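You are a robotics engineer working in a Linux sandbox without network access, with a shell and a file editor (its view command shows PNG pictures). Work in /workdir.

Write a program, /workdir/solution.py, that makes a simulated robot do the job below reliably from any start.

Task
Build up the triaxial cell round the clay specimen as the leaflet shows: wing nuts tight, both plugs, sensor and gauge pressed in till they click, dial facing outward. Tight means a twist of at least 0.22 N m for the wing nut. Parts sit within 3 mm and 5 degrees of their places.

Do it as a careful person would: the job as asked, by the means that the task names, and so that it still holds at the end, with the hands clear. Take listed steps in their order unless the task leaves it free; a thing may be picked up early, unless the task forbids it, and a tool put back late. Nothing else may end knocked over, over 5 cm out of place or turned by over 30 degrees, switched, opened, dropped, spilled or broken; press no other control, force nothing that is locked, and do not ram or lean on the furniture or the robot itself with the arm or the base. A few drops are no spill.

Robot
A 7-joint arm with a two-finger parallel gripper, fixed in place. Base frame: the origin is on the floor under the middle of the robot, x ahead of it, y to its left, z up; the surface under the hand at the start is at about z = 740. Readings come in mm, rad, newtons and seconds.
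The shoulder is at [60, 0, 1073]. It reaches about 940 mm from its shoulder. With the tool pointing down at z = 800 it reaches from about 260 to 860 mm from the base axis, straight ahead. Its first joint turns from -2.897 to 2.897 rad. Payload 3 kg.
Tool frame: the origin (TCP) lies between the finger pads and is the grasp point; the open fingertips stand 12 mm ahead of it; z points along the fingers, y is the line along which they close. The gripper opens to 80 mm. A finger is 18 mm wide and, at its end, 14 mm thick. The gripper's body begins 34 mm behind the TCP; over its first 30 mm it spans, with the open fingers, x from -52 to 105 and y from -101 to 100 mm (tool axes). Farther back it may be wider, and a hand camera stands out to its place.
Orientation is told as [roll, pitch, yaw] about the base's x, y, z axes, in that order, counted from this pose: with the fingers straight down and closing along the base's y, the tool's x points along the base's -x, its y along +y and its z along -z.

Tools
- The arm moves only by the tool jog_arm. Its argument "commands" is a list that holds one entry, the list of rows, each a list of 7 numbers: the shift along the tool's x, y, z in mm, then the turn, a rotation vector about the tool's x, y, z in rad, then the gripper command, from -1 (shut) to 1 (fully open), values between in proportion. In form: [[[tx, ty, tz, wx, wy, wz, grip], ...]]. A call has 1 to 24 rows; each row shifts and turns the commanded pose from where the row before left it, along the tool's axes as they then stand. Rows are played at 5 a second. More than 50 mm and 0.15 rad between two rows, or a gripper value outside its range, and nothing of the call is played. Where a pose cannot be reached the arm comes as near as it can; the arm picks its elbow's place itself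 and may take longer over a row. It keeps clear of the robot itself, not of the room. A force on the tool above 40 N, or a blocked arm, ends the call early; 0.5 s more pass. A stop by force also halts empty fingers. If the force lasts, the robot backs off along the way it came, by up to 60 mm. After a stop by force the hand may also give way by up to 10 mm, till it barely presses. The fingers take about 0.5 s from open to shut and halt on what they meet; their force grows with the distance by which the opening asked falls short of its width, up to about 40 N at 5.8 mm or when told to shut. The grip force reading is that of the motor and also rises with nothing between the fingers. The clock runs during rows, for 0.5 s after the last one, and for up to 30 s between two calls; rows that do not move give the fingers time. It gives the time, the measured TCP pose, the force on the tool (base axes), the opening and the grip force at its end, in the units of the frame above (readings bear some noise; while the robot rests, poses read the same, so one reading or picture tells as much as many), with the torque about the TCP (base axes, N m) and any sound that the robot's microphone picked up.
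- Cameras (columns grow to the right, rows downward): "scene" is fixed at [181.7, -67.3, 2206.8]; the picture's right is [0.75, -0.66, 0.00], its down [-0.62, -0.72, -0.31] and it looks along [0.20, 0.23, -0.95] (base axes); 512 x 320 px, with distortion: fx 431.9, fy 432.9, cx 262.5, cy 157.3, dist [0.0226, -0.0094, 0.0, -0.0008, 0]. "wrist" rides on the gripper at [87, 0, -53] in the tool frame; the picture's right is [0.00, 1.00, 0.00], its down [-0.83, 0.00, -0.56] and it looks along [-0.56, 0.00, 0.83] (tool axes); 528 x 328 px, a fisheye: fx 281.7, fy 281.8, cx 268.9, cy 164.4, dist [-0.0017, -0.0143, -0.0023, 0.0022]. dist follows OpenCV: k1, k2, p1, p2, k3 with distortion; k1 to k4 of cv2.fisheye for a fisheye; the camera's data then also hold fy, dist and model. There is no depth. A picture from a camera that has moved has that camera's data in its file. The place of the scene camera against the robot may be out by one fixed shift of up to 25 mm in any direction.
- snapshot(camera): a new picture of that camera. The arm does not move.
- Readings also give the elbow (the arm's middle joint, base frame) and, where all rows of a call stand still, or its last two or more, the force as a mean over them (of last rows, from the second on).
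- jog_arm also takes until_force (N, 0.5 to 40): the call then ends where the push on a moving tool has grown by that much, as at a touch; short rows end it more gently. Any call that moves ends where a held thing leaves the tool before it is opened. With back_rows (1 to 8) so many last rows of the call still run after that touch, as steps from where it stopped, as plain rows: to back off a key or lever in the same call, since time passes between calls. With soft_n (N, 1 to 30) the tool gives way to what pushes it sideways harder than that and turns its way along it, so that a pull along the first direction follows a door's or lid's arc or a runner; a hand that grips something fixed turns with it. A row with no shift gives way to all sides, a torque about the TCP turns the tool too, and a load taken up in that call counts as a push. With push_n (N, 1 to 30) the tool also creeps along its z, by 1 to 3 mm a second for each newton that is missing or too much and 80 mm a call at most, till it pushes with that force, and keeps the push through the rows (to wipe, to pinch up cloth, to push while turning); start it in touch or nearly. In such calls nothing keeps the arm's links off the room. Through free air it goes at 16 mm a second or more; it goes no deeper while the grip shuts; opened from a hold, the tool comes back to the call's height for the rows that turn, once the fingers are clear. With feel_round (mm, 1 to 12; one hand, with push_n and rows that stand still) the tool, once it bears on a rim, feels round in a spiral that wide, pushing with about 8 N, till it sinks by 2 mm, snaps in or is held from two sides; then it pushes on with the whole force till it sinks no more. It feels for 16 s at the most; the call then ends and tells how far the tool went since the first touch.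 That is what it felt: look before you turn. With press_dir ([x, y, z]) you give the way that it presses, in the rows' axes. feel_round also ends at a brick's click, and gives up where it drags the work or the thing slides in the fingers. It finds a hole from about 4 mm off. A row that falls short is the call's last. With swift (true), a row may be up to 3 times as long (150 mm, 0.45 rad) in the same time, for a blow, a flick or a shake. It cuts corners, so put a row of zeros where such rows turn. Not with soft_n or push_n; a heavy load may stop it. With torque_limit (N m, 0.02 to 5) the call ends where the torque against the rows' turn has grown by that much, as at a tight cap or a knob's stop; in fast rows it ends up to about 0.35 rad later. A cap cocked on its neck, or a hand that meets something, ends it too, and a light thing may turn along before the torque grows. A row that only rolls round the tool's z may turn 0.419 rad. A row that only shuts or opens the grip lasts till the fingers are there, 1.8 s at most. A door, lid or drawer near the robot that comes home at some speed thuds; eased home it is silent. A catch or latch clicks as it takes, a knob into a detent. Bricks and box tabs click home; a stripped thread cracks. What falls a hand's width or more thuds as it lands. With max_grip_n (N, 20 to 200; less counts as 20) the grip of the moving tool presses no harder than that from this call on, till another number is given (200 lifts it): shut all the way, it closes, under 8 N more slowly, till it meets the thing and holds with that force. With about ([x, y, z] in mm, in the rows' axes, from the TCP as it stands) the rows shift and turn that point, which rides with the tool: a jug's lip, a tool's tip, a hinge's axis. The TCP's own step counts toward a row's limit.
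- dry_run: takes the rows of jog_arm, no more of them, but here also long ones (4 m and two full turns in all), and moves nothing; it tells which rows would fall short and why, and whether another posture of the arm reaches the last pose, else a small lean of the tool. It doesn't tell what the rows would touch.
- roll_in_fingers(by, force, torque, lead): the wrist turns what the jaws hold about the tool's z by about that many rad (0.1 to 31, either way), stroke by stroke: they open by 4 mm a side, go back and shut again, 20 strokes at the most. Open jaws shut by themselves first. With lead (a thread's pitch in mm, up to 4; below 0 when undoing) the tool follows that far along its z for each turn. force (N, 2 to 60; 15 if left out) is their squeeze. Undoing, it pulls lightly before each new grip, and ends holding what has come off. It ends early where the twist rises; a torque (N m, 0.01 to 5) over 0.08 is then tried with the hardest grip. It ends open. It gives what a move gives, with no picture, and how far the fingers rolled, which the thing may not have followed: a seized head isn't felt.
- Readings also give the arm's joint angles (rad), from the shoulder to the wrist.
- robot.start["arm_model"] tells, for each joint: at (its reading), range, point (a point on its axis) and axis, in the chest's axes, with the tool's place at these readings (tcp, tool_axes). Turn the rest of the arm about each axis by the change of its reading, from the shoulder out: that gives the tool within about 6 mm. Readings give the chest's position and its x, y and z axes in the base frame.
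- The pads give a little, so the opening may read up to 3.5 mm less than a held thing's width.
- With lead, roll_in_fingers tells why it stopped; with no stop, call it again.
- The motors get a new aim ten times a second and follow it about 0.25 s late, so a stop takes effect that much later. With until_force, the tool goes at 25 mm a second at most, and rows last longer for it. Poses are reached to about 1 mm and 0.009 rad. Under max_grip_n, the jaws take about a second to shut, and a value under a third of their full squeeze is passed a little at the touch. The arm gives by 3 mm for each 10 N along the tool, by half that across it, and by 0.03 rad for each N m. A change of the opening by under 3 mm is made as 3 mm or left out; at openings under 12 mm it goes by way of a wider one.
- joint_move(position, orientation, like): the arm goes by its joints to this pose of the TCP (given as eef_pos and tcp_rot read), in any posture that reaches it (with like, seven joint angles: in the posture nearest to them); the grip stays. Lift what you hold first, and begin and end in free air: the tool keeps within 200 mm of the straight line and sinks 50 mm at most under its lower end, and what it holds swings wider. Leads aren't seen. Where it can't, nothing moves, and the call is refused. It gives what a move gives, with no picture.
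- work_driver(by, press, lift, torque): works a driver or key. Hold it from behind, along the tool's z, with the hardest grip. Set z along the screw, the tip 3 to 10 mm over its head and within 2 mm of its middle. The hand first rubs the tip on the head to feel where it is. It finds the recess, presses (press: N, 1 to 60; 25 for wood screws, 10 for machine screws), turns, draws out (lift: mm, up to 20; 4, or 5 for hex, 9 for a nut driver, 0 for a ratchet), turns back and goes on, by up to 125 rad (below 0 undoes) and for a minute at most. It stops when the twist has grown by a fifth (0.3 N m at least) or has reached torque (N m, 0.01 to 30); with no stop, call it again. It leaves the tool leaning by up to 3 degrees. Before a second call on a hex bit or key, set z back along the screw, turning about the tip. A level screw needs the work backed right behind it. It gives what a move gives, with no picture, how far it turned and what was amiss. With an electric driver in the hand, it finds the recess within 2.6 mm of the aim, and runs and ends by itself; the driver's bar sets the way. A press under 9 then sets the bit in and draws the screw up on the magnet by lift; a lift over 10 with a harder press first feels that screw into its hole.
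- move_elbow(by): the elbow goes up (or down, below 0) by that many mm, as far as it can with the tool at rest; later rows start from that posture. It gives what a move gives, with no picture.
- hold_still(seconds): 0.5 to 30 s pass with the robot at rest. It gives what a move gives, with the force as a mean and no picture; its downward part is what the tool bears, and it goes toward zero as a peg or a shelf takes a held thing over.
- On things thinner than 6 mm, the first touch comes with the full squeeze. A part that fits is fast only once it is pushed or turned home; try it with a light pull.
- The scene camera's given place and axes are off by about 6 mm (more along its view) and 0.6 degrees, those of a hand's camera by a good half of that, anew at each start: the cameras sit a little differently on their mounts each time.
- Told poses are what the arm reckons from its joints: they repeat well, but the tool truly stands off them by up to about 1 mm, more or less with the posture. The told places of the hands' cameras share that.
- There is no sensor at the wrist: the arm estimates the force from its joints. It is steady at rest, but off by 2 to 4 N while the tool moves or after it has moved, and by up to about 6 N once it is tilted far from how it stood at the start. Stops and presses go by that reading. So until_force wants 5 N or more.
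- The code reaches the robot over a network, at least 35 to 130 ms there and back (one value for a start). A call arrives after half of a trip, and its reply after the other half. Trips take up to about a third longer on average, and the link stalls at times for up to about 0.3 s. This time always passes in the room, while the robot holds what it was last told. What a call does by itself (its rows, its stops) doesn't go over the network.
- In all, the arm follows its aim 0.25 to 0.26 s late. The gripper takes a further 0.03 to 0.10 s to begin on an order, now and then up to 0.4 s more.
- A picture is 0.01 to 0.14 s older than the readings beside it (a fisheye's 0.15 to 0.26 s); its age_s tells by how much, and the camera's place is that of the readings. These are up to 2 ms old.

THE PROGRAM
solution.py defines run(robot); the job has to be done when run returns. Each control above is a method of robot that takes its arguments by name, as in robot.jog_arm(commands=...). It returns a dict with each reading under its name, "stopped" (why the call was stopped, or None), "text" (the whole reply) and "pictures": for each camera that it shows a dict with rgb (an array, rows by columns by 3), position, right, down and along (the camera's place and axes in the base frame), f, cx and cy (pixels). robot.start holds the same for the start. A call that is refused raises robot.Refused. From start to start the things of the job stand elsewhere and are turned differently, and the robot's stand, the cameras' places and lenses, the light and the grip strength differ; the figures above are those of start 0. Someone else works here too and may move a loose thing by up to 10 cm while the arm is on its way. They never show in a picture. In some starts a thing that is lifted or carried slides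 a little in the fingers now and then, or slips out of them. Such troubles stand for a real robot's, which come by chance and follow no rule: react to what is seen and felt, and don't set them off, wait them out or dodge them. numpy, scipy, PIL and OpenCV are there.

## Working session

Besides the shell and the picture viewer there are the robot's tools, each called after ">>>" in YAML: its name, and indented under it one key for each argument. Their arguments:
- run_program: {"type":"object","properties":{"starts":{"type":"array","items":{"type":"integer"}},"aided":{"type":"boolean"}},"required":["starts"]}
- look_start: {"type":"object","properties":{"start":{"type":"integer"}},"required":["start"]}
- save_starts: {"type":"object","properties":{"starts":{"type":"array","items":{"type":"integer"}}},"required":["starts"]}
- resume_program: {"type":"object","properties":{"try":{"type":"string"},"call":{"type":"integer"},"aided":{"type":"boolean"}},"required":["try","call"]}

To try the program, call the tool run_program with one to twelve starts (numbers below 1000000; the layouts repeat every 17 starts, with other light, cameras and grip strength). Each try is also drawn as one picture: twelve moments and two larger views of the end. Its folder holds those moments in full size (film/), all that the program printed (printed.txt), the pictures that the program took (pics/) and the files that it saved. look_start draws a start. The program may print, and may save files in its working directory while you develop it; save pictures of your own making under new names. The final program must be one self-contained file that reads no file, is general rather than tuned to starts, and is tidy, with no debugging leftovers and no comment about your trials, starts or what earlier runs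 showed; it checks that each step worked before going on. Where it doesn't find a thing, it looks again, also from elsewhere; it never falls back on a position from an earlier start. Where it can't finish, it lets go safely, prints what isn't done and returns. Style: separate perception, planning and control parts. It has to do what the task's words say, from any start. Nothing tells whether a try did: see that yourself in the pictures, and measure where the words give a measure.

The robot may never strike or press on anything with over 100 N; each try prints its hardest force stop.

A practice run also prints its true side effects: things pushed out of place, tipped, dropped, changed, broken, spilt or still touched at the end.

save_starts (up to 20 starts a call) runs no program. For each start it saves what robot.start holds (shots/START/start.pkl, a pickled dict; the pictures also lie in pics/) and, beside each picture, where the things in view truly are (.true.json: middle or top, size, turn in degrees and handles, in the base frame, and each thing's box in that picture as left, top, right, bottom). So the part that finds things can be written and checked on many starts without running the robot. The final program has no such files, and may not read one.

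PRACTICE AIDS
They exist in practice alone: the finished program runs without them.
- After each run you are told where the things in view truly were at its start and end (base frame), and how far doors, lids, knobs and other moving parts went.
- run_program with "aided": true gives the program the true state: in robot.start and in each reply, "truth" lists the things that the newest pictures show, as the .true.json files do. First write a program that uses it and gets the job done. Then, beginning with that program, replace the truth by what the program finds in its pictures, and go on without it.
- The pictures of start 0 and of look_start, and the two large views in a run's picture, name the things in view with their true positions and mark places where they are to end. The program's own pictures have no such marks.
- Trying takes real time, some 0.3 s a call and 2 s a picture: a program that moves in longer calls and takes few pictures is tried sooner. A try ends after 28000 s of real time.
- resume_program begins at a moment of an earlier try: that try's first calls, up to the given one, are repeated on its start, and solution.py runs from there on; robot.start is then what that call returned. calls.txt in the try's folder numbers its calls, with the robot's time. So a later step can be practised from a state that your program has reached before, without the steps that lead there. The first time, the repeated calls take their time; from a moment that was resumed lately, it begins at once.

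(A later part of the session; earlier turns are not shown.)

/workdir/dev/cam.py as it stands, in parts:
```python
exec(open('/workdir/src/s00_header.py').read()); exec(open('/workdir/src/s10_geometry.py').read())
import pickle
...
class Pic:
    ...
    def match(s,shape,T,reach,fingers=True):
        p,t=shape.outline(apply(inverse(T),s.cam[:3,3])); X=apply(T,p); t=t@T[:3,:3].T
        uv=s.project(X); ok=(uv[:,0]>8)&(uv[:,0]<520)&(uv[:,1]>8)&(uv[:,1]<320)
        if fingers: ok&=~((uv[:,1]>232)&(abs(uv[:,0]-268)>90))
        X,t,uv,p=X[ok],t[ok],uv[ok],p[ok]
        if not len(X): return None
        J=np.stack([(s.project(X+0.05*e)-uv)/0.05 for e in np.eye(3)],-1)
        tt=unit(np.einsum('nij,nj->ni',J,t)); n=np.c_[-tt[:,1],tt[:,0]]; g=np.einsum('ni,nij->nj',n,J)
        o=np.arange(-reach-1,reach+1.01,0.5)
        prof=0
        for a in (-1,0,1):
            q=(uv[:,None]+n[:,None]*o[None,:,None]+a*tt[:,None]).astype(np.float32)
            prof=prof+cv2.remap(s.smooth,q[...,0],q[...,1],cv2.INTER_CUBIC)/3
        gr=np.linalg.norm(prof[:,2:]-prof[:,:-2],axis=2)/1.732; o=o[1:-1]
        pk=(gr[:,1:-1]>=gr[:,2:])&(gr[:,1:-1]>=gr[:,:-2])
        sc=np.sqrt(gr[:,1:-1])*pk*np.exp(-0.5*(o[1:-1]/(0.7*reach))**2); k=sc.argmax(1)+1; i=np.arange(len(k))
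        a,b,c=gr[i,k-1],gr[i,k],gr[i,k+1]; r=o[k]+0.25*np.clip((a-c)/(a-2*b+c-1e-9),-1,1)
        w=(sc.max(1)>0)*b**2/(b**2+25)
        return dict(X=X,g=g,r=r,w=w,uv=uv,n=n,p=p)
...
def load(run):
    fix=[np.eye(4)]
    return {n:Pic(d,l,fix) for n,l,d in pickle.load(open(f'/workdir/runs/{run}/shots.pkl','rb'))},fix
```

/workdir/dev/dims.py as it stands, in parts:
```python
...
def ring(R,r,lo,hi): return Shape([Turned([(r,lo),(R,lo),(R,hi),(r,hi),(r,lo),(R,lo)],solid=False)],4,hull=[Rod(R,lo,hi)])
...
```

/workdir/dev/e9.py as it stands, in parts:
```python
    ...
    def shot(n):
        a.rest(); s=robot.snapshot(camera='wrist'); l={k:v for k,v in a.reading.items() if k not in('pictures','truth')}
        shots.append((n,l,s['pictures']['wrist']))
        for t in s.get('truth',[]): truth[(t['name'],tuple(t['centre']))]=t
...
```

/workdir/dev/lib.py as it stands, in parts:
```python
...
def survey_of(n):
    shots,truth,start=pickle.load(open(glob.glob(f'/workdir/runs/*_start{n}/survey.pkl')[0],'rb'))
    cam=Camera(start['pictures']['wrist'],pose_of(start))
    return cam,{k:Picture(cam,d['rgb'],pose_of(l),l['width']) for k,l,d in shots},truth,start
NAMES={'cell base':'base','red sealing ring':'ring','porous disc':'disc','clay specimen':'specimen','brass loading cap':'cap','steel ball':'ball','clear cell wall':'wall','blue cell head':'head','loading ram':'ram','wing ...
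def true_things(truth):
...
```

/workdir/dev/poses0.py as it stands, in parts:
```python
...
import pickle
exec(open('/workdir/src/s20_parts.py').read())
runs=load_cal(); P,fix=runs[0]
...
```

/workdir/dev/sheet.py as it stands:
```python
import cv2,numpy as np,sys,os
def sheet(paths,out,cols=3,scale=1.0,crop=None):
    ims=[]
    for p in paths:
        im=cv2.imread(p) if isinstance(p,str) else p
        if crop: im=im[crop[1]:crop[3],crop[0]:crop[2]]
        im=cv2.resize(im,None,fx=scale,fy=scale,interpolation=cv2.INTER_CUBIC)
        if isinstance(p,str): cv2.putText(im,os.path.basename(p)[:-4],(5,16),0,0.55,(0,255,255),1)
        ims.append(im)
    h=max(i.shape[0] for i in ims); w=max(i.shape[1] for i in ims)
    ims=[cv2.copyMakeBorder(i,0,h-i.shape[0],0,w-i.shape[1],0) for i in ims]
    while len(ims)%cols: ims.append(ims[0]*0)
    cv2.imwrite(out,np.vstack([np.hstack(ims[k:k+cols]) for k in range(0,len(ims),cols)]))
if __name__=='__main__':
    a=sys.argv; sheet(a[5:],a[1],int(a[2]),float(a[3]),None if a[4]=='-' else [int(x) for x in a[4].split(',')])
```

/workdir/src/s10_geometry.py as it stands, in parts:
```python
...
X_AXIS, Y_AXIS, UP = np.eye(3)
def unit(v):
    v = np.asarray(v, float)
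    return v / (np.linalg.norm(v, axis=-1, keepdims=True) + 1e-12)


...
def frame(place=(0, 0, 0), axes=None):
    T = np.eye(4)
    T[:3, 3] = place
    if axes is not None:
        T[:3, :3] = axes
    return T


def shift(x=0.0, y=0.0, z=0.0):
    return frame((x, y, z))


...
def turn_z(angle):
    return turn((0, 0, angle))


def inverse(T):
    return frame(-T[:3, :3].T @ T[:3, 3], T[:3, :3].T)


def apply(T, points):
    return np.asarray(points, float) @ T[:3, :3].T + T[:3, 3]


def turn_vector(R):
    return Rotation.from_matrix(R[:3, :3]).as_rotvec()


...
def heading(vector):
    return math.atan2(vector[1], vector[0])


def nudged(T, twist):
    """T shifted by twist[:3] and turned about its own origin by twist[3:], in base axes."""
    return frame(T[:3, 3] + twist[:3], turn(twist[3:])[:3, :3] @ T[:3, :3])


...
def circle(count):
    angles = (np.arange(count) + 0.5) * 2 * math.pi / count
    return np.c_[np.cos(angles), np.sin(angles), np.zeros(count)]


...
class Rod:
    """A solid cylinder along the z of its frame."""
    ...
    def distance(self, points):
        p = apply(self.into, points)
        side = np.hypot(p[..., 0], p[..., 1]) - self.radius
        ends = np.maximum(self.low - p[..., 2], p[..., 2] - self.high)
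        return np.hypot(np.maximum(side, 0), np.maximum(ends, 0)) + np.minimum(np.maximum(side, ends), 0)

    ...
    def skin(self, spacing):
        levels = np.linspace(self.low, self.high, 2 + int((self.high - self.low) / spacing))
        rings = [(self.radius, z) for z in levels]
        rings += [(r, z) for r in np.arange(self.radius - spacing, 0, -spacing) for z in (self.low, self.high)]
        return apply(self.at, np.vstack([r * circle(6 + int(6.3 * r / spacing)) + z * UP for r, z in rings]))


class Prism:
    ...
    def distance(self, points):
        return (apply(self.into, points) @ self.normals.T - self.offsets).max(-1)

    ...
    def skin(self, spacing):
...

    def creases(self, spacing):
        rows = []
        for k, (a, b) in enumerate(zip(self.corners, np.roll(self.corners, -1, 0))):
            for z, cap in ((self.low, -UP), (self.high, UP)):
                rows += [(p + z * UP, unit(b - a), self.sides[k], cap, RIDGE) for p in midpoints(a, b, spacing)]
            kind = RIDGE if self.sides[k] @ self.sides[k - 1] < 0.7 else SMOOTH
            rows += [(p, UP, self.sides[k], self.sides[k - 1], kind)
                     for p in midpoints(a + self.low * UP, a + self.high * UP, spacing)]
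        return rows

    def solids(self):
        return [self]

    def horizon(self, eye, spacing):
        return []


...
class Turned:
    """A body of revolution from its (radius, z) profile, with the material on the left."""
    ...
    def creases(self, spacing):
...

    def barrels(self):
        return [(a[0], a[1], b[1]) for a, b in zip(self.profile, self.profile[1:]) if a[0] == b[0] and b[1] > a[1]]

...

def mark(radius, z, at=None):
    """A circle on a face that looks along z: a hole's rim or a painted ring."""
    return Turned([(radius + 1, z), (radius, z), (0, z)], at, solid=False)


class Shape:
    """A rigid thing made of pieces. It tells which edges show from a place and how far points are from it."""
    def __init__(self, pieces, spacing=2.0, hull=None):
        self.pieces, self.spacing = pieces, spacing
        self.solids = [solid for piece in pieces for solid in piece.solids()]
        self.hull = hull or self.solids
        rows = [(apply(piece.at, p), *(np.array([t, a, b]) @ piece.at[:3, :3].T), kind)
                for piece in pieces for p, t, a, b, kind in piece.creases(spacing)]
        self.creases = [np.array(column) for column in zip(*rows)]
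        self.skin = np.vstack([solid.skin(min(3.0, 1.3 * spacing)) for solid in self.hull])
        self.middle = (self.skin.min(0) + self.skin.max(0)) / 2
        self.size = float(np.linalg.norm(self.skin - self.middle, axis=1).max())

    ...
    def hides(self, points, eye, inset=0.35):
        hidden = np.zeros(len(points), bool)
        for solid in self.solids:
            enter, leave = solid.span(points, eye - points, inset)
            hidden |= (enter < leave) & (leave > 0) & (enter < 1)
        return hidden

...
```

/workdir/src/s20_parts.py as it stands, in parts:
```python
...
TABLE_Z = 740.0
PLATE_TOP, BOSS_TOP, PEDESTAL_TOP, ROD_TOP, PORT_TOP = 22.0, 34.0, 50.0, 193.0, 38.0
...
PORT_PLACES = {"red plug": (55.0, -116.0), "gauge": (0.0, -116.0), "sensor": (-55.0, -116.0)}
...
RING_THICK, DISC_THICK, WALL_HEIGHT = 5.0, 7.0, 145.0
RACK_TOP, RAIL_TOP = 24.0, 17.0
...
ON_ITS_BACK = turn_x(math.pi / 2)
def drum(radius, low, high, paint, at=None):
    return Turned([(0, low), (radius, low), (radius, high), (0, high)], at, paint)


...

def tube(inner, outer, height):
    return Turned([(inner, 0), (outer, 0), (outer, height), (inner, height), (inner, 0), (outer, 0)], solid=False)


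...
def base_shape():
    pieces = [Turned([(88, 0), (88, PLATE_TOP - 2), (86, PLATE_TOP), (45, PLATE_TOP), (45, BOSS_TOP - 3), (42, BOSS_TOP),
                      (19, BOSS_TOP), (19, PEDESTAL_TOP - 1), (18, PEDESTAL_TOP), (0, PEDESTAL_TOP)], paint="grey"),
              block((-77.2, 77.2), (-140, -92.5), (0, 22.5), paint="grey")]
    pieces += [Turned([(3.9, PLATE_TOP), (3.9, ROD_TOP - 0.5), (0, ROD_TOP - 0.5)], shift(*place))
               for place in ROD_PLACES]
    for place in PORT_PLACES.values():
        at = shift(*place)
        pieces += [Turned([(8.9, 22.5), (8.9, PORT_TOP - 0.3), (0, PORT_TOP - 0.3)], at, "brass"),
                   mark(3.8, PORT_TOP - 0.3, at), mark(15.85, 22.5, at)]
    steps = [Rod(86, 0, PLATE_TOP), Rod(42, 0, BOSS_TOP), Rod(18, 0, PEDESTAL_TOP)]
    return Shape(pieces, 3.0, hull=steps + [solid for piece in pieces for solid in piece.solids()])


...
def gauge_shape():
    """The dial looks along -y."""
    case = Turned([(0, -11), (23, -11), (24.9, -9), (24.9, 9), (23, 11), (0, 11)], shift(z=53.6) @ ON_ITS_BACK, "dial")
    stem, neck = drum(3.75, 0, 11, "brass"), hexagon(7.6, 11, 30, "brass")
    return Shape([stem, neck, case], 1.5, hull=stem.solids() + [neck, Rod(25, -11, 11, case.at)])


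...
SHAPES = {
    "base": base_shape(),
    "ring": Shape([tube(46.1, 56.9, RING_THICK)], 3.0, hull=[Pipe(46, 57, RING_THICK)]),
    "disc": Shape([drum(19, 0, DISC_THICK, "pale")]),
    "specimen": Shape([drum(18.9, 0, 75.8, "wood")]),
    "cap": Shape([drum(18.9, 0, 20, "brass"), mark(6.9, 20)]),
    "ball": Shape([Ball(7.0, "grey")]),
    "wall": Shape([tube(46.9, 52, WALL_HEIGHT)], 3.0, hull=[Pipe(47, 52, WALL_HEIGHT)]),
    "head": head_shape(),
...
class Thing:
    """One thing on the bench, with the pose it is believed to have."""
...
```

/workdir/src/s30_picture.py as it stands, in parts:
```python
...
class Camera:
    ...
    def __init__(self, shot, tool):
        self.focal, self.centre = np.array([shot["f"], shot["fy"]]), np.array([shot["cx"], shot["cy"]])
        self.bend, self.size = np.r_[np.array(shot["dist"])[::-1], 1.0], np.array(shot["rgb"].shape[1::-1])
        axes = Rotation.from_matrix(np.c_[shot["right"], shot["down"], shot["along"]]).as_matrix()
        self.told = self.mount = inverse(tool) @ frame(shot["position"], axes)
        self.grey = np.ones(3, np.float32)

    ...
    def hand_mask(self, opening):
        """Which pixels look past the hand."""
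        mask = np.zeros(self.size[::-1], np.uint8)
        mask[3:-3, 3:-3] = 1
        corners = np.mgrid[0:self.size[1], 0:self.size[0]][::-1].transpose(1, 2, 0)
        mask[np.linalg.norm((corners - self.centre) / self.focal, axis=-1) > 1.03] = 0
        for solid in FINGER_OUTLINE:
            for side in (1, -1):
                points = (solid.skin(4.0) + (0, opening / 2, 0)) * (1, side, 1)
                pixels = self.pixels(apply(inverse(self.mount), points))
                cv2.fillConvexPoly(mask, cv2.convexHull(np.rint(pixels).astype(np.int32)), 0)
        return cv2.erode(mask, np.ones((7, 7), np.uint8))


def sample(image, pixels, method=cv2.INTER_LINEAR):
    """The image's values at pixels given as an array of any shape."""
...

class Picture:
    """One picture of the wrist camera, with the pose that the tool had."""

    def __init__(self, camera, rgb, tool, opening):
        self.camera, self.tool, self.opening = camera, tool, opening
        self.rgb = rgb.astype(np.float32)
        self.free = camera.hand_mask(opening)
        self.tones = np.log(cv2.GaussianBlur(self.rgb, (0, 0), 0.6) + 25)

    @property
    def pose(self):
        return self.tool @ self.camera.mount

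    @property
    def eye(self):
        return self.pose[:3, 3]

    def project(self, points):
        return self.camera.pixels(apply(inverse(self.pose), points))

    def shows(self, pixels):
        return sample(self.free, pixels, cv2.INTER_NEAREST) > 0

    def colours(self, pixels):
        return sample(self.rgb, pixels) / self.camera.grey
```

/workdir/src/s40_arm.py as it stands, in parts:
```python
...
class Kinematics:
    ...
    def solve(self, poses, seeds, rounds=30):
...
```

```bash
cd /workdir && python3 - <<'E'
s=open('src/s30_picture.py').read()
i=s.index('class Picture:')
s=s[:i]+'''def edge_field(tones, floor):
    """Edges as vectors of their doubled direction, about 1 long where they stand well over the floor."""
    dx, dy = (cv2.Sobel(tones, cv2.CV_32F, *order, scale=1 / 8) for order in ((1, 0), (0, 1)))
    xx, yy, xy = (cv2.transform(product, np.full((1, 3), 1 / 3)) for product in (dx * dx, dy * dy, dx * dy))
    return cv2.merge([(xx - yy) / (xx + yy + floor ** 2), 2 * xy / (xx + yy + floor ** 2)])


def doubled(normals):
    return np.stack([normals[..., 0] ** 2 - normals[..., 1] ** 2, 2 * normals[..., 0] * normals[..., 1]], -1)


# For each paint: log(red / green) and log(blue / green), how far they stray, and its lightness against the bench.
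PAINTS = {"red": (0.97, -0.17, 0.27, -3, 3), "blue": (-0.35, 0.5, 0.18, -3, 3), "yellow": (0.19, -1.2, 0.27, -3, 3),
          "brass": (0.2, -0.62, 0.13, -3, 3), "wood": (0.31, -0.36, 0.13, -3, 3), "grey": (0.0, 0.0, 0.09, -3, 3),
          "white": (0.03, -0.07, 0.1, 0.2, 3), "black": (0.0, 0.0, 0.15, -3, -0.3), "glass": (-0.06, 0.01, 0.04, -3, 3)}


def likeness(tints, paint):
    """From 0 to 1, how much these tints look like the paint."""
    red, blue, stray, darkest, lightest = PAINTS[paint]
    light = tints[..., 1]
    hue = np.exp(-((tints[..., 0] - light - red) ** 2 + (tints[..., 2] - light - blue) ** 2) / (2 * stray ** 2))
    return hue * np.clip(0.5 + np.minimum(light - darkest, lightest - light) / 0.25, 0, 1)


class Picture:
    """One picture of the wrist camera, with the pose that the tool had."""

    def __init__(self, camera, rgb, tool, opening):
        self.camera, self.tool, self.opening = camera, tool, opening
        self.rgb, self.free = rgb, camera.hand_mask(opening)
        self.tones = np.log(cv2.GaussianBlur(rgb.astype(np.float32), (0, 0), 0.7) + 25)
        self.floor = 0.012 + 3 * float(np.median(np.abs(np.diff(self.tones[::4], axis=1))))
        self.edges = edge_field(self.tones, self.floor)

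    @property
    def pose(self):
        return self.tool @ self.camera.mount

    @property
    def eye(self):
        return self.pose[:3, 3]

    def project(self, points):
        return self.camera.pixels(apply(inverse(self.pose), points))

    def shows(self, pixels):
        return sample(self.free, pixels, cv2.INTER_NEAREST) > 0

    def tints(self, tones):
        """Tones as logarithms against the grey of the bench."""
        return np.log(np.maximum(np.exp(tones) - 17, 1) / (self.camera.grey + 8))

    def edge_offsets(self, pixels, normals, reach):
        """How far along each normal the likeliest edge lies, and how clear it is."""
        steps = np.arange(-reach - 1, reach + 1.01, 0.5)
        line = pixels[:, None] + normals[:, None] * steps[:, None]
        along = normals[:, None, ::-1] * (-1, 1)
        profile = sum(sample(self.tones, line + side * along, cv2.INTER_CUBIC) for side in (-1, 0, 1)) / 3
        slope = np.sqrt(((profile[:, 2:] - profile[:, :-2]) ** 2).mean(2))
        before, middle, after, steps = slope[:, :-2], slope[:, 1:-1], slope[:, 2:], steps[2:-2]
        merit = np.sqrt(middle) * (middle >= np.maximum(before, after)) * np.exp(-(steps / reach) ** 2)
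        best = np.arange(len(pixels)), merit.argmax(1)
        a, b, c = before[best], middle[best], after[best]
        offsets = steps[best[1]] + 0.25 * np.clip((a - c) / (a - 2 * b + c - 1e-9), -1, 1)
        return offsets, (merit[best] > 0) * b ** 2 / (b ** 2 + self.floor ** 2)
'''
s=s.replace("self.grey = np.ones(3, np.float32)","self.grey = np.median(shot[\"rgb\"].reshape(-1, 3), axis=0).astype(np.float32)")
s=s.replace('''        mask[3:-3, 3:-3] = 1
        corners = np.mgrid[0:self.size[1], 0:self.size[0]][::-1].transpose(1, 2, 0)
        mask[np.linalg.norm((corners - self.centre) / self.focal, axis=-1) > 1.03] = 0
''','''        cv2.circle(mask, tuple(map(int, self.centre)), int(1.03 * self.focal[0]), 1, -1)
''').replace("return cv2.erode(mask, np.ones((7, 7), np.uint8))","return cv2.erode(mask, np.ones((7, 7), np.uint8), borderValue=0)")
open('src/s30_picture.py','w').write(s)

s=open('src/s20_parts.py').read()
s=s.replace('''    for place in PORT_PLACES.values():
        at = shift(*place)
        pieces += [Turned([(8.9, 22.5), (8.9, PORT_TOP - 0.3), (0, PORT_TOP - 0.3)], at, "brass"),
                   mark(3.8, PORT_TOP - 0.3, at), mark(15.85, 22.5, at)]''','''    for place, paint in zip(PORT_PLACES.values(), ("red", "black", "blue")):
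        at = shift(*place)
        pieces += [Turned([(8.9, 22.5), (8.9, PORT_TOP - 0.3), (0, PORT_TOP - 0.3)], at, "brass"),
                   mark(3.8, PORT_TOP - 0.3, at), mark(15.85, 22.5, at, paint)]''')
s=s.replace('''    case = Turned([(0, -11), (23, -11), (24.9, -9), (24.9, 9), (23, 11), (0, 11)], shift(z=53.6) @ ON_ITS_BACK, "dial")
''','''    case = Turned([(0, -11), (23, -11), (24.9, -9), (24.9, 9), (23, 11), (0, 11)], shift(z=53.6) @ ON_ITS_BACK, "black")
''').replace("return Shape([stem, neck, case], 1.5,","return Shape([stem, neck, case, mark(21, 11, case.at, \"white\")], 1.5,")
s=s.replace('drum(19, 0, DISC_THICK, "pale")','drum(19, 0, DISC_THICK, "white")')
s=s.replace('''def tube(inner, outer, height):
    return Turned([(inner, 0), (outer, 0), (outer, height), (inner, height), (inner, 0), (outer, 0)], solid=False)''','''def tube(inner, outer, height, paint):
    return Turned([(inner, 0), (outer, 0), (outer, height), (inner, height), (inner, 0), (outer, 0)], None, paint, False)''')
s=s.replace("tube(46.1, 56.9, RING_THICK)",'tube(46.1, 56.9, RING_THICK, "red")').replace("tube(46.9, 52, WALL_HEIGHT)",'tube(46.9, 52, WALL_HEIGHT, "glass")')
open('src/s20_parts.py','w').write(s)

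s=open('src/s10_geometry.py').read()
s=s.replace('''def mark(radius, z, at=None):
    """A circle on a face that looks along z: a hole's rim or a painted ring."""
    return Turned([(radius + 1, z), (radius, z), (0, z)], at, solid=False)''','''def mark(radius, z, at=None, paint=None):
    """A circle on a face that looks along z: a hole's rim or a painted spot."""
    return Turned([(radius + 0.01, z), (radius, z), (0, z)], at, paint, solid=False)''')
# painted spots
s=s.replace('''    def solids(self):
        return [self]

    def horizon(self, eye, spacing):
        return []
''','''    def spots(self, spacing):
        """Points on the faces, away from their edges, with the faces' normals."""
        low, high = self.corners.min(0), self.corners.max(0)
        grid = np.mgrid[low[0]:high[0]:spacing, low[1]:high[1]:spacing, 0:1].reshape(3, -1).T
        lid = grid[(grid @ self.sides.T <= self.offsets[:-2] - 1.5).all(1)]
        return [(p + z * UP, normal) for p in lid for z, normal in ((self.low, -UP), (self.high, UP))]

    def solids(self):
        return [self]

    def horizon(self, eye, spacing):
        return []
''')
s=s.replace('''    def barrels(self):
''','''    def spots(self, spacing):
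        return [(radius * out + z * UP, normal[0] * out + normal[1] * UP)
                for a, b, normal in zip(self.profile, self.profile[1:], self.normals) if np.linalg.norm(b - a) > 3
                for radius, z in midpoints(a, b, spacing) for out in circle(2 + int(6.3 * radius / spacing))]

    def barrels(self):
''')
s=s.replace('''    def creases(self, spacing):
        return []

    def solids(self):''','''    def creases(self, spacing):
        return []

    def spots(self, spacing):
        return [(point, unit(point)) for point in self.skin(spacing)]

    def solids(self):''')
s=s.replace('''        self.skin = np.vstack([solid.skin(min''','''        rows = [(apply(piece.at, p), piece.at[:3, :3] @ normal, piece.paint)
                for piece in pieces if piece.paint for p, normal in piece.spots(1.5 * spacing)
                if not any(other.paint and other is not piece and other.covers(apply(piece.at, p)) for other in marks)]
        self.spots = [np.array(column) for column in zip(*rows)]
        self.skin = np.vstack([solid.skin(min''')
s=s.replace('''        self.hull = hull or self.solids
''','''        self.hull = hull or self.solids
        marks = [piece for piece in pieces if isinstance(piece, Mark)]
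''')
s=s.replace('''def mark(radius, z, at=None, paint=None):
    """A circle on a face that looks along z: a hole's rim or a painted spot."""
    return Turned([(radius + 0.01, z), (radius, z), (0, z)], at, paint, solid=False)''','''class Mark(Turned):
    """A circle on a face that looks along z: a hole's rim or a painted spot."""

    def __init__(self, radius, z, at=None, paint=None):
        super().__init__([(radius + 0.01, z), (radius, z), (0, z)], at, paint, solid=False)
        self.bulk = Rod(radius + 1, z - 0.5, z + 0.5, at)''')
s=s.replace('''                if not any(other.paint and other is not piece and other.covers(apply(piece.at, p)) for other in marks)]''','''                if not any(mark is not piece and mark.bulk.distance(apply(piece.at, p)) < 0 for mark in marks)]''')
s+='''
    def coat(self, eye):
        """Painted points that face the eye, and their paints."""
        points, normals, paints = self.spots
        shows = ((unit(eye - points) * normals).sum(1) > 0.45) & ~self.hides(points, eye)
        return points[shows], paints[shows]
'''
open('src/s10_geometry.py','w').write(s)
s=open('src/s20_parts.py').read()
import re
s=re.sub(r'\bmark\(','Mark(',s)
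open('src/s20_parts.py','w').write(s)
E
cat > src/s32_fit.py <<'E'
# ============================================================================
# Perception, 2: fitting shapes to the edges in pictures
# ============================================================================

# How far a thing may lie from where it was thought to be: along x, y and z in mm, then about them in rad.
ON_A_LEVEL = np.array([30.0, 30.0, 1e-3, 1e-5, 1e-5, 1.0])
ANYHOW = np.array([30.0, 30.0, 4.0, 0.2, 0.2, 1.0])


class Outline:
    """The edges of a thing, as far as they should show in a picture."""

    def __init__(self, picture, thing, others=()):
        self.picture = picture
        points, tangents = thing.shape.outline(apply(inverse(thing.pose), picture.eye))
        points, tangents = apply(thing.pose, points), tangents @ thing.pose[:3, :3].T
        pixels = picture.project(points)
        shows = picture.shows(pixels) & ~hidden(points, picture.eye, thing, others)
        self.share = float(shows.mean()) if len(shows) else 0.0
        self.measure(points[shows], tangents[shows])

    def measure(self, points, tangents):
        self.points, self.pixels = points, self.picture.project(points)
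        slopes = np.stack([self.picture.project(points + 0.05 * axis) - self.pixels for axis in np.eye(3)], -1) / 0.05
        self.normals = unit(np.einsum("nij,nj->ni", slopes, tangents))[:, ::-1] * (-1, 1)
        self.slopes = np.einsum("ni,nij->nj", self.normals, slopes)

    def agreement(self, pixels=None):
        """For each point, up to 1 where the picture has an edge that runs the same way."""
        return (sample(self.picture.edges, self.pixels if pixels is None else pixels) * doubled(self.normals)).sum(-1)

    def leverage(self, pivot):
        """How far each point moves across its edge, in pixels, for a shift of the thing and a turn about the pivot."""
        return np.c_[self.slopes, np.cross(self.points - pivot, self.slopes)]


class FingerOutline(Outline):
    """The edges of the two fingers."""

    LINES = [((8.8, 9.3, 7), (8.8, 9.3, -4)), ((8.8, 14.25, 7), (8.8, 14.25, -4)), ((8.8, 2, 9.4), (8.8, 13.2, 9.4)),
             ((9.55, 16.2, -8), (9.55, 23.4, -19)), ((9.55, 8.5, -8), (9.55, 15.6, -19)), ((6, 7.9, -6.2), (-6, 7.9, -6.2))]

    def __init__(self, picture):
        self.picture = picture
        rows = [((p + (0, picture.opening / 2, 0)) * side, unit(np.subtract(b, a)) * side)
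                for side in ((1, 1, 1), (1, -1, 1)) for a, b in self.LINES for p in midpoints(a, b, 1.1)]
        points, tangents = map(np.array, zip(*rows))
        self.measure(apply(picture.tool, points), tangents @ picture.tool[:3, :3].T)


def hidden(points, eye, thing, others):
    """Which points of the thing lie behind one of the others."""
    behind, sight = np.zeros(len(points), bool), thing.middle - eye
    for other in others:
        nearest = eye + sight * np.clip((other.middle - eye) @ sight / (sight @ sight), 0, 1)
        if other is not thing and np.linalg.norm(other.middle - nearest) < other.shape.size + thing.shape.size:
            into = inverse(other.pose)
            behind |= other.shape.hides(apply(into, points), apply(into, eye))
    return behind


def robust_step(rows, offsets, weights, reach, stiffness, pull):
    """The change that best explains the offsets, when stray ones count little and a prior pulls on it."""
    change = np.zeros(len(pull))
    for _ in range(4):
        trust = 2.5 * weights / (1 + ((offsets - rows @ change) / max(0.5, reach / 3)) ** 2) ** 2
        change = np.linalg.solve(rows.T @ (rows * trust[:, None]) + stiffness, rows.T @ (trust * offsets) + stiffness @ pull)
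    return change


def twist_between(A, B):
    return np.r_[B[:3, 3] - A[:3, 3], turn_vector(B[:3, :3] @ A[:3, :3].T)]


def settle(thing, pictures, others=(), spread=ON_A_LEVEL, axes=np.eye(3), reaches=(4, 3, 2, 1.5, 1.5)):
    """Moves the thing till its outline lies on the edges in the pictures."""
    into = np.kron(np.eye(2), axes.T) / spread[:, None]
    centred = frame(thing.shape.middle)
    first = thing.pose @ centred
    for reach in reaches:
        outlines = [o for o in (Outline(picture, thing, others) for picture in pictures) if len(o.points)]
        if not outlines:
            break
        offsets, weights = np.hstack([o.picture.edge_offsets(o.pixels, o.normals, reach) for o in outlines])
        rows, now = np.vstack([o.leverage(thing.middle) for o in outlines]), thing.pose @ centred
        change = robust_step(rows, offsets, weights, reach, into.T @ into, twist_between(now, first))
        thing.pose = nudged(now, change) @ inverse(centred)
    return thing


def paint_agreement(picture, thing, others):
    """For each paint of the thing that should show, how well the picture agrees."""
    points, paints = thing.shape.coat(apply(inverse(thing.pose), picture.eye))
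    points = apply(thing.pose, points)
    pixels = picture.project(points)
    shows = picture.shows(pixels) & ~hidden(points, picture.eye, thing, others)
    tints, paints = picture.tints(sample(picture.tones, pixels[shows])), paints[shows]
    return [(float(likeness(tints[paints == paint], paint).mean()), math.sqrt((paints == paint).sum()))
            for paint in set(paints)]


def evidence(thing, pictures, others=()):
    """How well the pictures bear out the thing's edges and its paints, each from 0 to 1."""
    outlines = [Outline(picture, thing, others) for picture in pictures]
    if sum(outline.share for outline in outlines) < 0.3:
        return 0.0, 0.0
    edges = float(np.concatenate([outline.agreement() for outline in outlines]).mean())
    paints = np.array([pair for picture in pictures for pair in paint_agreement(picture, thing, others)] + [(0, 1e-6)])
    return edges, float(np.average(paints[:, 0], weights=paints[:, 1]))


def best_views(thing, pictures, count=4):
    """The pictures that show the thing largest and most from above."""
    def worth(picture):
        sight = picture.eye - thing.middle
        corners = apply(thing.pose, thing.shape.skin[::len(thing.shape.skin) // 12])
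        return picture.shows(picture.project(corners)).mean() * sight[2] / (sight @ sight)
    return [picture for picture in sorted(pictures, key=worth)[:-count - 1:-1] if worth(picture) > 0]


def align_fingers(camera, pictures):
    """A first correction of the camera's seat: the shift that lays the fingers' outlines on their edges."""
    shifts = np.mgrid[-9:9.1:0.75, -9:9.1:0.75, -9:9.1:1.5].reshape(3, -1).T
    merit = -0.001 * (shifts ** 2).sum(1)
    for picture in pictures:
        outline = FingerOutline(picture)
        seen = camera.pixels(apply(inverse(picture.pose), outline.points) - shifts[:, None])
        merit += outline.agreement(seen).mean(1)
    camera.mount = camera.mount @ frame(shifts[merit.argmax()])


def calibrate(camera, finger_pictures, sightings, things, reaches=(4, 3, 2, 1.5, 1.5)):
    """Finds the camera's seat on the hand, together with the places of things seen in several pictures."""
    spread = np.r_[[4.0] * 3, [0.01] * 3, np.tile(ON_A_LEVEL, len(sightings))]
    for reach in reaches:
        seen = [(FingerOutline(picture), None) for picture in finger_pictures]
        seen += [(Outline(picture, thing, things), k) for k, (thing, views) in enumerate(sightings) for picture in views]
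        blocks, found = [], []
        for outline, k in seen:
            rows, pose = np.zeros((len(outline.points), len(spread))), outline.picture.pose
            rows[:, :6] = -outline.leverage(pose[:3, 3]) @ np.kron(np.eye(2), pose[:3, :3])
            if k is not None:
                rows[:, 6 * k + 6:6 * k + 12] = outline.leverage(sightings[k][0].pose[:3, 3])
            blocks.append(rows)
            found.append(outline.picture.edge_offsets(outline.pixels, outline.normals, reach))
        pull = np.r_[twist_between(np.eye(4), inverse(camera.mount) @ camera.told), np.zeros(len(spread) - 6)]
        change = robust_step(np.vstack(blocks), *np.hstack(found), reach, np.diag(spread ** -2.0), pull).reshape(-1, 6)
        camera.mount = camera.mount @ nudged(np.eye(4), change[0])
        for (thing, _), twist in zip(sightings, change[1:]):
            thing.pose = nudged(thing.pose, twist)
E
cat > src/s34_search.py <<'E'
# ============================================================================
# Perception, 3: finding things
# ============================================================================

def lying(axis_height, roll=0.0):
    return shift(z=axis_height) @ ON_ITS_BACK @ turn_z(roll)


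class Rest:
    """A way in which a kind of thing rests, and its look from above at the height where it shows best."""

    def __init__(self, kind, pose, level, headings, cell=2.0, turns=2 * math.pi):
        self.kind, self.level, self.cell = kind, level, cell
        shape = SHAPES[kind]
        self.pose = frame(-apply(pose, shape.middle) * (1, 1, 0)) @ pose
        self.headings = np.arange(headings) * turns / headings
        eye = apply(inverse(self.pose), (0.1, 0.2, 5000))
        points, tangents = shape.outline(eye)
        points, tangents = apply(self.pose, points), tangents @ self.pose[:3, :3].T
        near = (np.abs(points[:, 2] - level) < 12) & (np.abs(tangents[:, 2]) < 0.7)
        self.points, self.normals = points[near], unit(np.cross(tangents[near], UP))
        spots, paints = shape.coat(eye)
        spots = apply(self.pose, spots)
        near = np.abs(spots[:, 2] - level) < 12
        self.spots = {paint: spots[near & (paints == paint)] for paint in set(paints[near])}

    def kernel(self, points, weights):
        half = int(np.hypot(*self.points[:, :2].T).max() / self.cell) + 3
        kernel = np.zeros((2 * half + 1, 2 * half + 1), np.float32)
        cells = np.clip(np.rint(points[:, :2] / self.cell).astype(int) + half, 0, 2 * half)
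        np.add.at(kernel, (cells[:, 1], cells[:, 0]), weights)
        return kernel

    def merit(self, plan, yaw):
        """For each cell of the plan, how well the thing would fit there with this heading."""
        spin = turn_z(yaw)
        points, ways = apply(spin, self.points), doubled(apply(spin, self.normals)) / len(self.points)
        layers = [(plan.edges[k], self.kernel(points, ways[:, k])) for k in (0, 1)]
        total = sum(math.sqrt(len(spots)) for spots in self.spots.values())
        layers += [(plan.painted(paint), self.kernel(apply(spin, spots), 0.5 / math.sqrt(len(spots)) / total))
                   for paint, spots in self.spots.items()]
        return sum(cv2.filter2D(layer, -1, kernel, borderType=cv2.BORDER_CONSTANT) for layer, kernel in layers)

    def candidates(self, plan, allowed, count):
        """The likeliest places and headings on the plan."""
        merits = np.array([self.merit(plan, yaw) for yaw in self.headings])
        best, things = np.where(allowed, merits.max(0), -1).astype(np.float32), []
        for _ in range(count):
            row, column = np.unravel_index(best.argmax(), best.shape)
            if best[row, column] < 0:
                break
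            place = plan.corner + self.cell * np.array([column, row])
            pose = shift(*place, TABLE_Z) @ turn_z(self.headings[merits[:, row, column].argmax()]) @ self.pose
            things.append(Thing(self.kind, pose))
            cv2.circle(best, (int(column), int(row)), int(0.6 * SHAPES[self.kind].size / self.cell) + 2, -1, -1)
        return things


LEVEL = np.eye(4)
RESTS = [Rest("base", LEVEL, 22, 90, 4.0), Rest("leaflet", LEVEL, 6, 120, 5.0), Rest("head", LEVEL, 18, 15, 4.0, math.pi / 2),
         Rest("tray", LEVEL, 6, 36, 4.0, math.pi), Rest("rack", LEVEL, 22, 45, 4.0, math.pi),
         Rest("ring", shift(z=RAIL_TOP), 22, 1), Rest("ring", LEVEL, 6, 1),
         Rest("disc", shift(z=RAIL_TOP), 22, 1), Rest("disc", LEVEL, 6, 1),
         Rest("wall", LEVEL, WALL_HEIGHT, 1), Rest("wall", LEVEL, 0, 1), Rest("specimen", LEVEL, 75, 1), Rest("cap", LEVEL, 22, 1),
         Rest("gauge", lying(11), 18, 24), Rest("gauge", lying(11, math.pi), 18, 24),
         Rest("sensor", lying(11), 12, 24), Rest("red plug", lying(9.5), 12, 16), Rest("vent plug", lying(8), 12, 16),
         Rest("holder", LEVEL, 12, 1), Rest("nut", lying(9.5), 12, 24), Rest("nut", LEVEL, 12, 12, turns=math.pi),
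         Rest("ram", LEVEL, 75, 1), Rest("ball", shift(z=7), 6, 1)]


class Plan:
    """Pictures laid together as a view from above, which is true for whatever lies at one height."""

    def __init__(self, pictures, masks, window, level, cell):
        self.corner, self.cell = np.array(window[0], float), cell
        columns, rows = 8 * np.ceil(np.subtract(window[1], window[0]) / (8 * cell)).astype(int)
        coarse = np.mgrid[-4.5:rows + 8:8, -4.5:columns + 8:8][::-1].transpose(1, 2, 0) * cell + self.corner
        coarse = np.dstack([coarse, np.full(coarse.shape[:2], TABLE_Z + level)])
        sums = np.zeros((rows, columns, 6), np.float32)
        for picture, mask in zip(pictures, masks):
            sight = picture.eye - coarse
            worth = np.maximum(sight[..., 2], 0) ** 4 / (sight ** 2).sum(-1) ** 3 * 300 ** 2
            spread = np.dstack([picture.project(coarse), worth]).astype(np.float32)
            x, y, worth = cv2.split(cv2.resize(spread, None, fx=8, fy=8)[8:rows + 8, 8:columns + 8])
            worth *= cv2.remap(mask, x, y, cv2.INTER_NEAREST)
            tones = cv2.remap(picture.tones, x, y, cv2.INTER_LINEAR, borderMode=cv2.BORDER_REPLICATE)
            sums += cv2.merge([edge_field(tones, picture.floor * 1.2), tones, np.ones_like(worth)]) * worth[..., None]
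        self.seen = sums[..., 5] > 0.03
        means = sums / np.maximum(sums[..., 5:], 0.03)
        self.edges = cv2.split(cv2.GaussianBlur(means[..., :2], (0, 0), 0.6))
        self.tints = pictures[0].tints(means[..., 2:5])

    @functools.cache
    def painted(self, paint):
        return (likeness(self.tints, paint) * self.seen).astype(np.float32)

    def places(self):
        return np.mgrid[:self.seen.shape[0], :self.seen.shape[1]][::-1].transpose(1, 2, 0) * self.cell + self.corner
E
cat > dev/v3.py <<'E'
exec(open('/workdir/dev/lib.py').read())
for n in map(int,sys.argv[1:]):
    cam,P,truth,start=survey_of(n); T=true_things(truth); t0=time.time()
    F=[p for k,p in P.items() if k[0]=='w']+[P[k] for k in P if k[:2]=='in'][3:4]
    align_fingers(cam,F); m1=cam.mount.copy()
    for p in P.values(): p.free=cam.hand_mask(p.opening)
    V=[p for k,p in P.items() if k[0]!='w']
    S=[(t,best_views(t,V,6)) for t in T if t.kind in('base','head','ring','cap','specimen')]
    before={id(t):t.middle for t,_ in S}
    for t,v in S: settle(t,v,T,reaches=(6,4))
    calibrate(cam,F,S,T)
    print(n,twist_between(np.eye(4),inverse(cam.told)@m1)[:3],twist_between(np.eye(4),inverse(cam.told)@cam.mount)*[1,1,1,1e3,1e3,1e3],'fing',np.round([FingerOutline(p).agreement().mean() for p in F],2),' '.join(str((t.middle-before[id(t)])[:2].round(1)) for t,_ in S),round(time.time()-t0,1),round(V[3].floor,3))
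E
time python3 dev/v3.py 51 52 53 54 55 56 57 58 59 60 61 62 63 65 66 67
```

```text
51 [ 2.25  6.75 -1.5 ] [ 2.13  6.71 -2.4  -2.89  2.86  1.28] fing [0.89 0.87 0.91] [ 0.3 -1.4] [ 1.  -0.2] [-0.2 -0.6] [ 0.8 -0.9] [ 1.2 -0.2] 1.0 0.031
52 [ 1.5 -0.   6. ] [ 1.52  0.04  5.68 -0.73  1.94 -2.11] fing [0.95 0.95 0.95] [-0.1  0.7] [0.6 1.3] [0.4 0.3] [0.5 0.1] [-0.2  0.8] 0.9 0.022
53 [-3.   3.   7.5] [-3.12  2.59  6.59 -0.94 -0.99 -5.21] fing [0.87 0.87 0.89] [-0.4 -1.2] [ 0.5 -0.3] [-0.3 -0.4] [ 0.4 -0.6] [ 0.9 -0.1] 0.9 0.026
54 [-3.   -0.75  3.  ] [-3.23 -0.82  2.02 -0.29  2.01 -1.46] fing [0.92 0.92 0.92] [-1.1  0.2] [0.1 0.7] [0.7 0.7] [-0.1 -0.4] [ 0.2 -0.3] 1.0 0.023
55 [ 1.5  -0.75  1.5 ] [ 0.82 -0.86  1.6  -5.32 -0.   -6.24] fing [0.9  0.9  0.93] [-0.2 -0.1] [ 0.4 -0.3] [ 0.6 -0.4] [0.2 0.2] [-0.4 -0.5] 0.8 0.034
56 [-1.5   0.75 -4.5 ] [-1.17  0.62 -4.17 -5.61 -5.81 -2.83] fing [0.95 0.92 0.95] [-0.  -1.1] [0.8 0.2] [-0.9 -1. ] [ 0.1 -1.2] [ 0.5 -0.7] 0.9 0.024
57 [ 1.5 -1.5  1.5] [ 1.66 -1.26  1.07  4.3  -5.96 -0.73] fing [0.94 0.92 0.93] [0.4 0.7] [0.1 0.7] [ 0.  -0.1] [ 0.3 -0.5] [0.3 0.8] 1.0 0.024
58 [ 1.5  -0.75 -7.5 ] [ 1.11 -1.34 -8.21 -5.46  1.34 -0.36] fing [0.89 0.91 0.92] [-0.1 -0.3] [0.7 0.4] [-0.5  0. ] [0.1 0.1] [ 0.3 -0.6] 0.9 0.033
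59 [-1.5 -1.5  0. ] [-1.85 -1.84 -1.09 -1.71  2.12 -2.16] fing [0.92 0.9  0.92] [ 0.6 -0.4] [0.6 0.7] [-0.5 -0.8] [ 1.1 -0.2] [0.7 0.3] 1.0 0.031
60 [-3.75  0.   -3.  ] [-3.77  0.18 -2.36 -1.32  0.13  0.47] fing [0.93 0.95 0.95] [-0.1 -0.6] [ 0.7 -0.4] [-0.  -1.1] [-0.1 -0.7] [ 0.5 -0.3] 0.9 0.024
61 [ 0.75 -1.5  -0.  ] [ 1.44 -1.47  0.14 -4.47 -1.97  2.88] fing [0.86 0.85 0.88] [-0.6 -0.6] [ 0.4 -0.5] [-0.5 -0.4] [-0.2 -0.9] [-0.8 -0.7] 0.9 0.03
62 [-2.25 -0.75  0.  ] [-2.36 -1.2   0.02 -4.71  0.03 -0.97] fing [0.91 0.87 0.88] [-0.  -0.9] [ 0.2 -1.1] [0.1 0. ] [ 0.3 -0.5] [ 0.9 -1. ] 0.9 0.038
63 [-2.25 -0.75 -0.  ] [-1.82 -0.9  -0.14  0.06 -2.55 -0.21] fing [0.88 0.85 0.9 ] [-0.4 -1.3] [ 0.2 -0.3] [-1.1 -0.3] [-1.5 -1. ] [ 0.5 -1.5] 0.8 0.04
65 [-0.   -0.75 -4.5 ] [-0.56 -1.3  -4.79 -4.86  8.79  6.11] fing [0.93 0.9  0.94] [-0.4  0.5] [0.4 0.2] [0.6 0.1] [0.  0.6] [0.  0.7] 1.0 0.029
66 [ 0.75 -0.75  0.  ] [ 1.45 -1.08 -0.14 -3.51 -4.62 -1.28] fing [0.85 0.85 0.88] [-1.   0.1] [-0.2  0.5] [ 1.2 -0. ] [0.5 0.5] [-1.  -0.2] 0.9 0.034
67 [ 2.25  2.25 -3.  ] [ 1.71  2.15 -3.52 -1.79  3.27  1.53] fing [0.93 0.89 0.88] [-0.1 -0.1] [ 0.3 -0.1] [ 0.  -0.4] [-0.3 -0.6] [ 0.4 -0.8] 0.9 0.026
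real	0m17.728s
user	0m24.652s
sys	0m0.585s
```

```bash
cd /workdir && python3 - <<'E'
s=open('src/s32_fit.py').read()
s=s.replace("np.mgrid[-9:9.1:0.75, -9:9.1:0.75, -9:9.1:1.5]","np.mgrid[-12:12.1:0.75, -12:12.1:0.75, -14:14.1:2]")
open('src/s32_fit.py','w').write(s)
s=open('src/s34_search.py').read()
s=s.replace('''    @functools.cache
    def painted(self, paint):
        return (likeness(self.tints, paint) * self.seen).astype(np.float32)
''','''    def painted(self, paint):
        if paint not in self.paints:
            self.paints[paint] = (likeness(self.tints, paint) * self.seen).astype(np.float32)
        return self.paints[paint]
''').replace("self.tints = pictures[0].tints(means[..., 2:5])","self.tints, self.paints = pictures[0].tints(means[..., 2:5]), {}")
s+='''

def uncovered(picture, things):
    """Which pixels show neither the hand nor one of these things."""
    covered = np.zeros_like(picture.free)
    for thing in things:
        for points in thing.shape.lumps:
            seen = apply(inverse(picture.pose) @ thing.pose, points)
            seen = seen[seen[:, 2] > 0.2 * np.linalg.norm(seen, axis=1)]
            if len(seen) > 2:
                pixels = np.rint(picture.camera.pixels(seen)).astype(np.int32)
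                cv2.fillConvexPoly(covered, cv2.convexHull(pixels), 1)
    return picture.free & (1 - cv2.dilate(covered, np.ones((5, 5), np.uint8)))


def overlap(a, b):
    """How deep two things would reach into each other."""
    if np.linalg.norm(a.middle - b.middle) > a.shape.size + b.shape.size:
        return 0.0
    small, large = sorted((a, b), key=lambda thing: thing.shape.size)
    return -float(large.shape.distance(apply(inverse(large.pose) @ small.pose, small.shape.skin)).min())


def search(kinds, pictures, known, window, within):
    """Everything in the window that may be of one of these kinds, with its evidence, the likeliest first."""
    masks, plans, found = [uncovered(picture, known) for picture in pictures], {}, []
    for rest in RESTS:
        if rest.kind in kinds:
            key = rest.level, rest.cell
            plan = plans[key] = plans.get(key) or Plan(pictures, masks, window, *key)
            for thing in rest.candidates(plan, plan.seen & within(plan.places()), 3 + 2 * kinds.count(rest.kind)):
                views = best_views(thing, pictures)
                settle(thing, views, known)
                if all(overlap(thing, other) < 4 for other in known):
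                    found.append((evidence(thing, views, known), thing))
    return sorted(found, key=lambda pair: -sum(pair[0]))
'''
open('src/s34_search.py','w').write(s)
s=open('src/s10_geometry.py').read()
s=s.replace('''        self.middle = (self''','''        self.lumps = [solid.skin(2 * spacing) for solid in self.solids]
        self.middle = (self''')
open('src/s10_geometry.py','w').write(s)
E
cat > dev/v4.py <<'E'
exec(open('/workdir/dev/lib.py').read())
import collections
def prep(n):
    cam,P,truth,start=survey_of(n); T=true_things(truth)
    F=[p for k,p in P.items() if k[0]=='w']+[P[k] for k in P if k[:2]=='in'][3:4]
    align_fingers(cam,F); calibrate(cam,F,[],[])
    for p in P.values(): p.free=cam.hand_mask(p.opening)
    V=[p for k,p in P.items() if k[0]!='w']
    return cam,V,F,T
def within(xy):
    r=np.hypot(xy[...,0]-60,xy[...,1]); return (r>200)&(r<960)
def tag(t,T):
    c=[o for o in T if o.kind==t.kind]
    if not c: return '?'
    d=min(np.linalg.norm((o.middle-t.middle)[:2]) for o in c); return 'OK%.1f'%d if d<6 else 'x'
if __name__=='__main__':
  ims=[]
  for n in map(int,sys.argv[1:]):
    cam,V,F,T=prep(n); t0=time.time(); known=[]; log=[]
    for kinds in (['base'],['leaflet','head','rack','ring','tray'],['disc','disc','specimen','cap','gauge','sensor','red plug','vent plug','holder'],['wall','nut','nut','nut','nut','ram','ball']):
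        blockers=[t for t in known if not(t.kind=='tray' and 'disc' in kinds)]
        found=search(kinds,V,blockers,((-150,-900),(1050,1000)),within); left=list(kinds); rej={}
        for ev,t in found:
            if t.kind in left and all(overlap(t,o)<4 for o in known): left.remove(t.kind); known.append(t); log.append(f'{t.kind} {ev[0]:.2f}/{ev[1]:.2f} {tag(t,T)}')
            elif all(overlap(t,o)<4 for o in known) and t.kind not in rej: rej[t.kind]=ev
        log.append('| next '+' '.join(f'{k[:4]} {e[0]:.2f}/{e[1]:.2f}' for k,e in rej.items())+' left '+str(left)+'\n   ')
        if kinds==['base']:
            g=np.vstack([known[0].pose[:3,3]+r*circle(60) for r in (160,220)])
            cam.grey=np.median(np.vstack([sample(p.rgb,p.project(g))[p.shows(p.project(g))] for p in V]),0).astype(np.float32)
            calibrate(cam,F,[(known[0],best_views(known[0],V,6))],known)
    print(n,round(time.time()-t0,1),', '.join(log))
    pickle.dump(([(t.kind,t.pose) for t in known],cam.mount,cam.grey),open(f'/workdir/dev/found{n}.pkl','wb'))
E
time python3 dev/v4.py 51 53 62
```

```text
51 28.8 base 0.63/0.87 OK2.6, | next base 0.14/0.65 left []
   , ring 0.77/0.86 OK0.7, leaflet 0.86/0.75 ?, rack 0.68/0.86 ?, head 0.82/0.67 OK1.0, tray 0.33/0.56 ?, | next ring 0.48/0.59 leaf 0.51/0.57 rack 0.29/0.60 tray 0.23/0.52 head 0.20/0.03 left []
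   , disc 0.92/0.80 OK0.9, holder 0.68/0.98 ?, disc 0.89/0.77 OK0.9, specimen 0.79/0.85 OK0.2, cap 0.79/0.79 OK1.1, gauge 0.54/0.78 x, red plug 0.55/0.68 ?, sensor 0.42/0.71 OK1.7, vent plug 0.48/0.61 OK2.1, | next gaug 0.51/0.81 disc 0.30/0.90 red  0.42/0.61 vent 0.42/0.56 sens 0.29/0.64 spec 0.10/0.79 cap 0.60/0.03 hold 0.09/0.29 left []
   , nut 0.48/0.93 OK0.4, ball 0.47/0.93 x, ram 0.39/0.93 OK0.6, nut 0.26/0.94 OK1.0, nut 0.22/0.97 x, nut 0.17/0.98 x, wall 0.21/0.90 OK0.3, | next ball 0.48/0.93 ram 0.21/0.98 nut 0.17/0.97 wall -0.02/0.71 left []
   
53 27.3 base 0.66/0.90 OK2.7, | next base 0.22/0.70 left []
   , leaflet 0.89/0.78 ?, ring 0.79/0.87 OK0.6, rack 0.74/0.87 ?, head 0.86/0.72 OK0.8, tray 0.39/0.57 ?, | next leaf 0.58/0.63 ring 0.48/0.59 rack 0.37/0.47 tray 0.20/0.43 head 0.22/0.02 left []
   , disc 0.93/0.89 OK0.5, disc 0.93/0.88 OK0.6, holder 0.70/0.99 ?, specimen 0.85/0.81 OK0.2, gauge 0.78/0.77 OK2.4, cap 0.70/0.63 OK0.2, sensor 0.49/0.70 OK0.9, red plug 0.53/0.62 ?, vent plug 0.42/0.52 x, | next gaug 0.63/0.74 disc 0.54/0.80 spec 0.20/0.81 sens 0.39/0.59 red  0.41/0.55 hold 0.27/0.40 cap 0.62/0.01 vent 0.19/0.39 left []
   , ball 0.52/0.97 x, nut 0.49/0.97 OK0.7, nut 0.30/0.98 OK1.0, ram 0.34/0.89 OK0.7, wall 0.25/0.93 OK0.4, nut 0.21/0.95 x, nut 0.17/0.98 x, | next ball 0.40/0.99 ram 0.24/0.99 nut 0.15/0.98 wall 0.05/0.73 left []
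   
62 27.2 base 0.65/0.85 OK0.6, | next base 0.07/0.58 left []
   , ring 0.72/0.87 OK1.5, rack 0.68/0.87 ?, head 0.76/0.71 OK1.5, leaflet 0.65/0.78 ?, tray 0.38/0.59 ?, | next ring 0.40/0.66 leaf 0.48/0.57 tray 0.31/0.53 rack 0.24/0.56 head 0.20/0.03 left []
   , disc 0.89/0.80 OK0.9, disc 0.87/0.80 OK1.2, specimen 0.76/0.85 OK0.1, holder 0.64/0.97 ?, cap 0.77/0.84 OK0.7, red plug 0.51/0.67 ?, sensor 0.53/0.65 OK2.5, gauge 0.40/0.73 x, vent plug 0.52/0.55 OK1.3, | next disc 0.53/0.73 red  0.41/0.58 sens 0.36/0.55 spec 0.13/0.77 vent 0.40/0.46 cap 0.61/0.02 gaug 0.14/0.34 left []
   , nut 0.50/0.93 OK2.1, ball 0.45/0.96 x, nut 0.43/0.93 OK2.5, ram 0.31/0.93 OK0.8, nut 0.20/0.98 x, nut 0.16/0.96 OK4.2, wall 0.19/0.88 OK1.7, | next ball 0.46/0.93 ram 0.15/0.98 nut 0.16/0.97 wall 0.02/0.69 left []
   
real	1m26.539s
user	1m26.918s
sys	0m2.080s
```

```bash
cd /workdir && cat >> dev/lib.py <<'E'
def crop(p,things,centre,half=30,scale=4,others=(),gain=1.3):
    c=p.project(np.array(centre)[None])[0]; M=np.array([[scale,0,scale*(half-c[0])],[0,scale,scale*(half-c[1])]])
    im=cv2.warpAffine(np.clip(p.rgb[:,:,::-1]*gain,0,255).astype(np.uint8),M,(int(2*half*scale),)*2,flags=cv2.INTER_CUBIC)
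    for t in things:
        o=Outline(p,t,others)
        for u,v in o.pixels@M[:,:2].T+M[:,2]: cv2.circle(im,(int(round(u)),int(round(v))),0,(0,255,0),-1)
    return im
def label(im,s): cv2.putText(im,s,(3,12),0,0.42,(0,255,255),1); return im
E
cat > dev/v5.py <<'E'
__name__='x'; exec(open('/workdir/dev/v4.py').read())
ims=[]
for n in map(int,sys.argv[1:]):
    cam,V,F,T=prep(n); L,cam.mount,cam.grey=pickle.load(open(f'/workdir/dev/found{n}.pkl','rb')); K=[Thing(*x) for x in L]
    for t in T:
        if t.kind in('nut','ball','vent plug','ram','gauge'):
            v=best_views(t,V); settle(t,v,T); e=evidence(t,v,T)
            ims.append(label(crop(v[0],[t],t.middle,30,3.5),f'{t.kind} {e[0]:.2f} {e[1]:.2f}'))
    for t in K:
        if tag(t,T)=='x':
            v=best_views(t,V); e=evidence(t,v,K); ims.append(label(crop(v[0],[t],t.middle,30,3.5),f'FALSE {t.kind} {e[0]:.2f}'))
sheet(ims,'/workdir/dev/a.png',8)
E
python3 dev/v5.py 51 53 62
```

```text
(no output)
```

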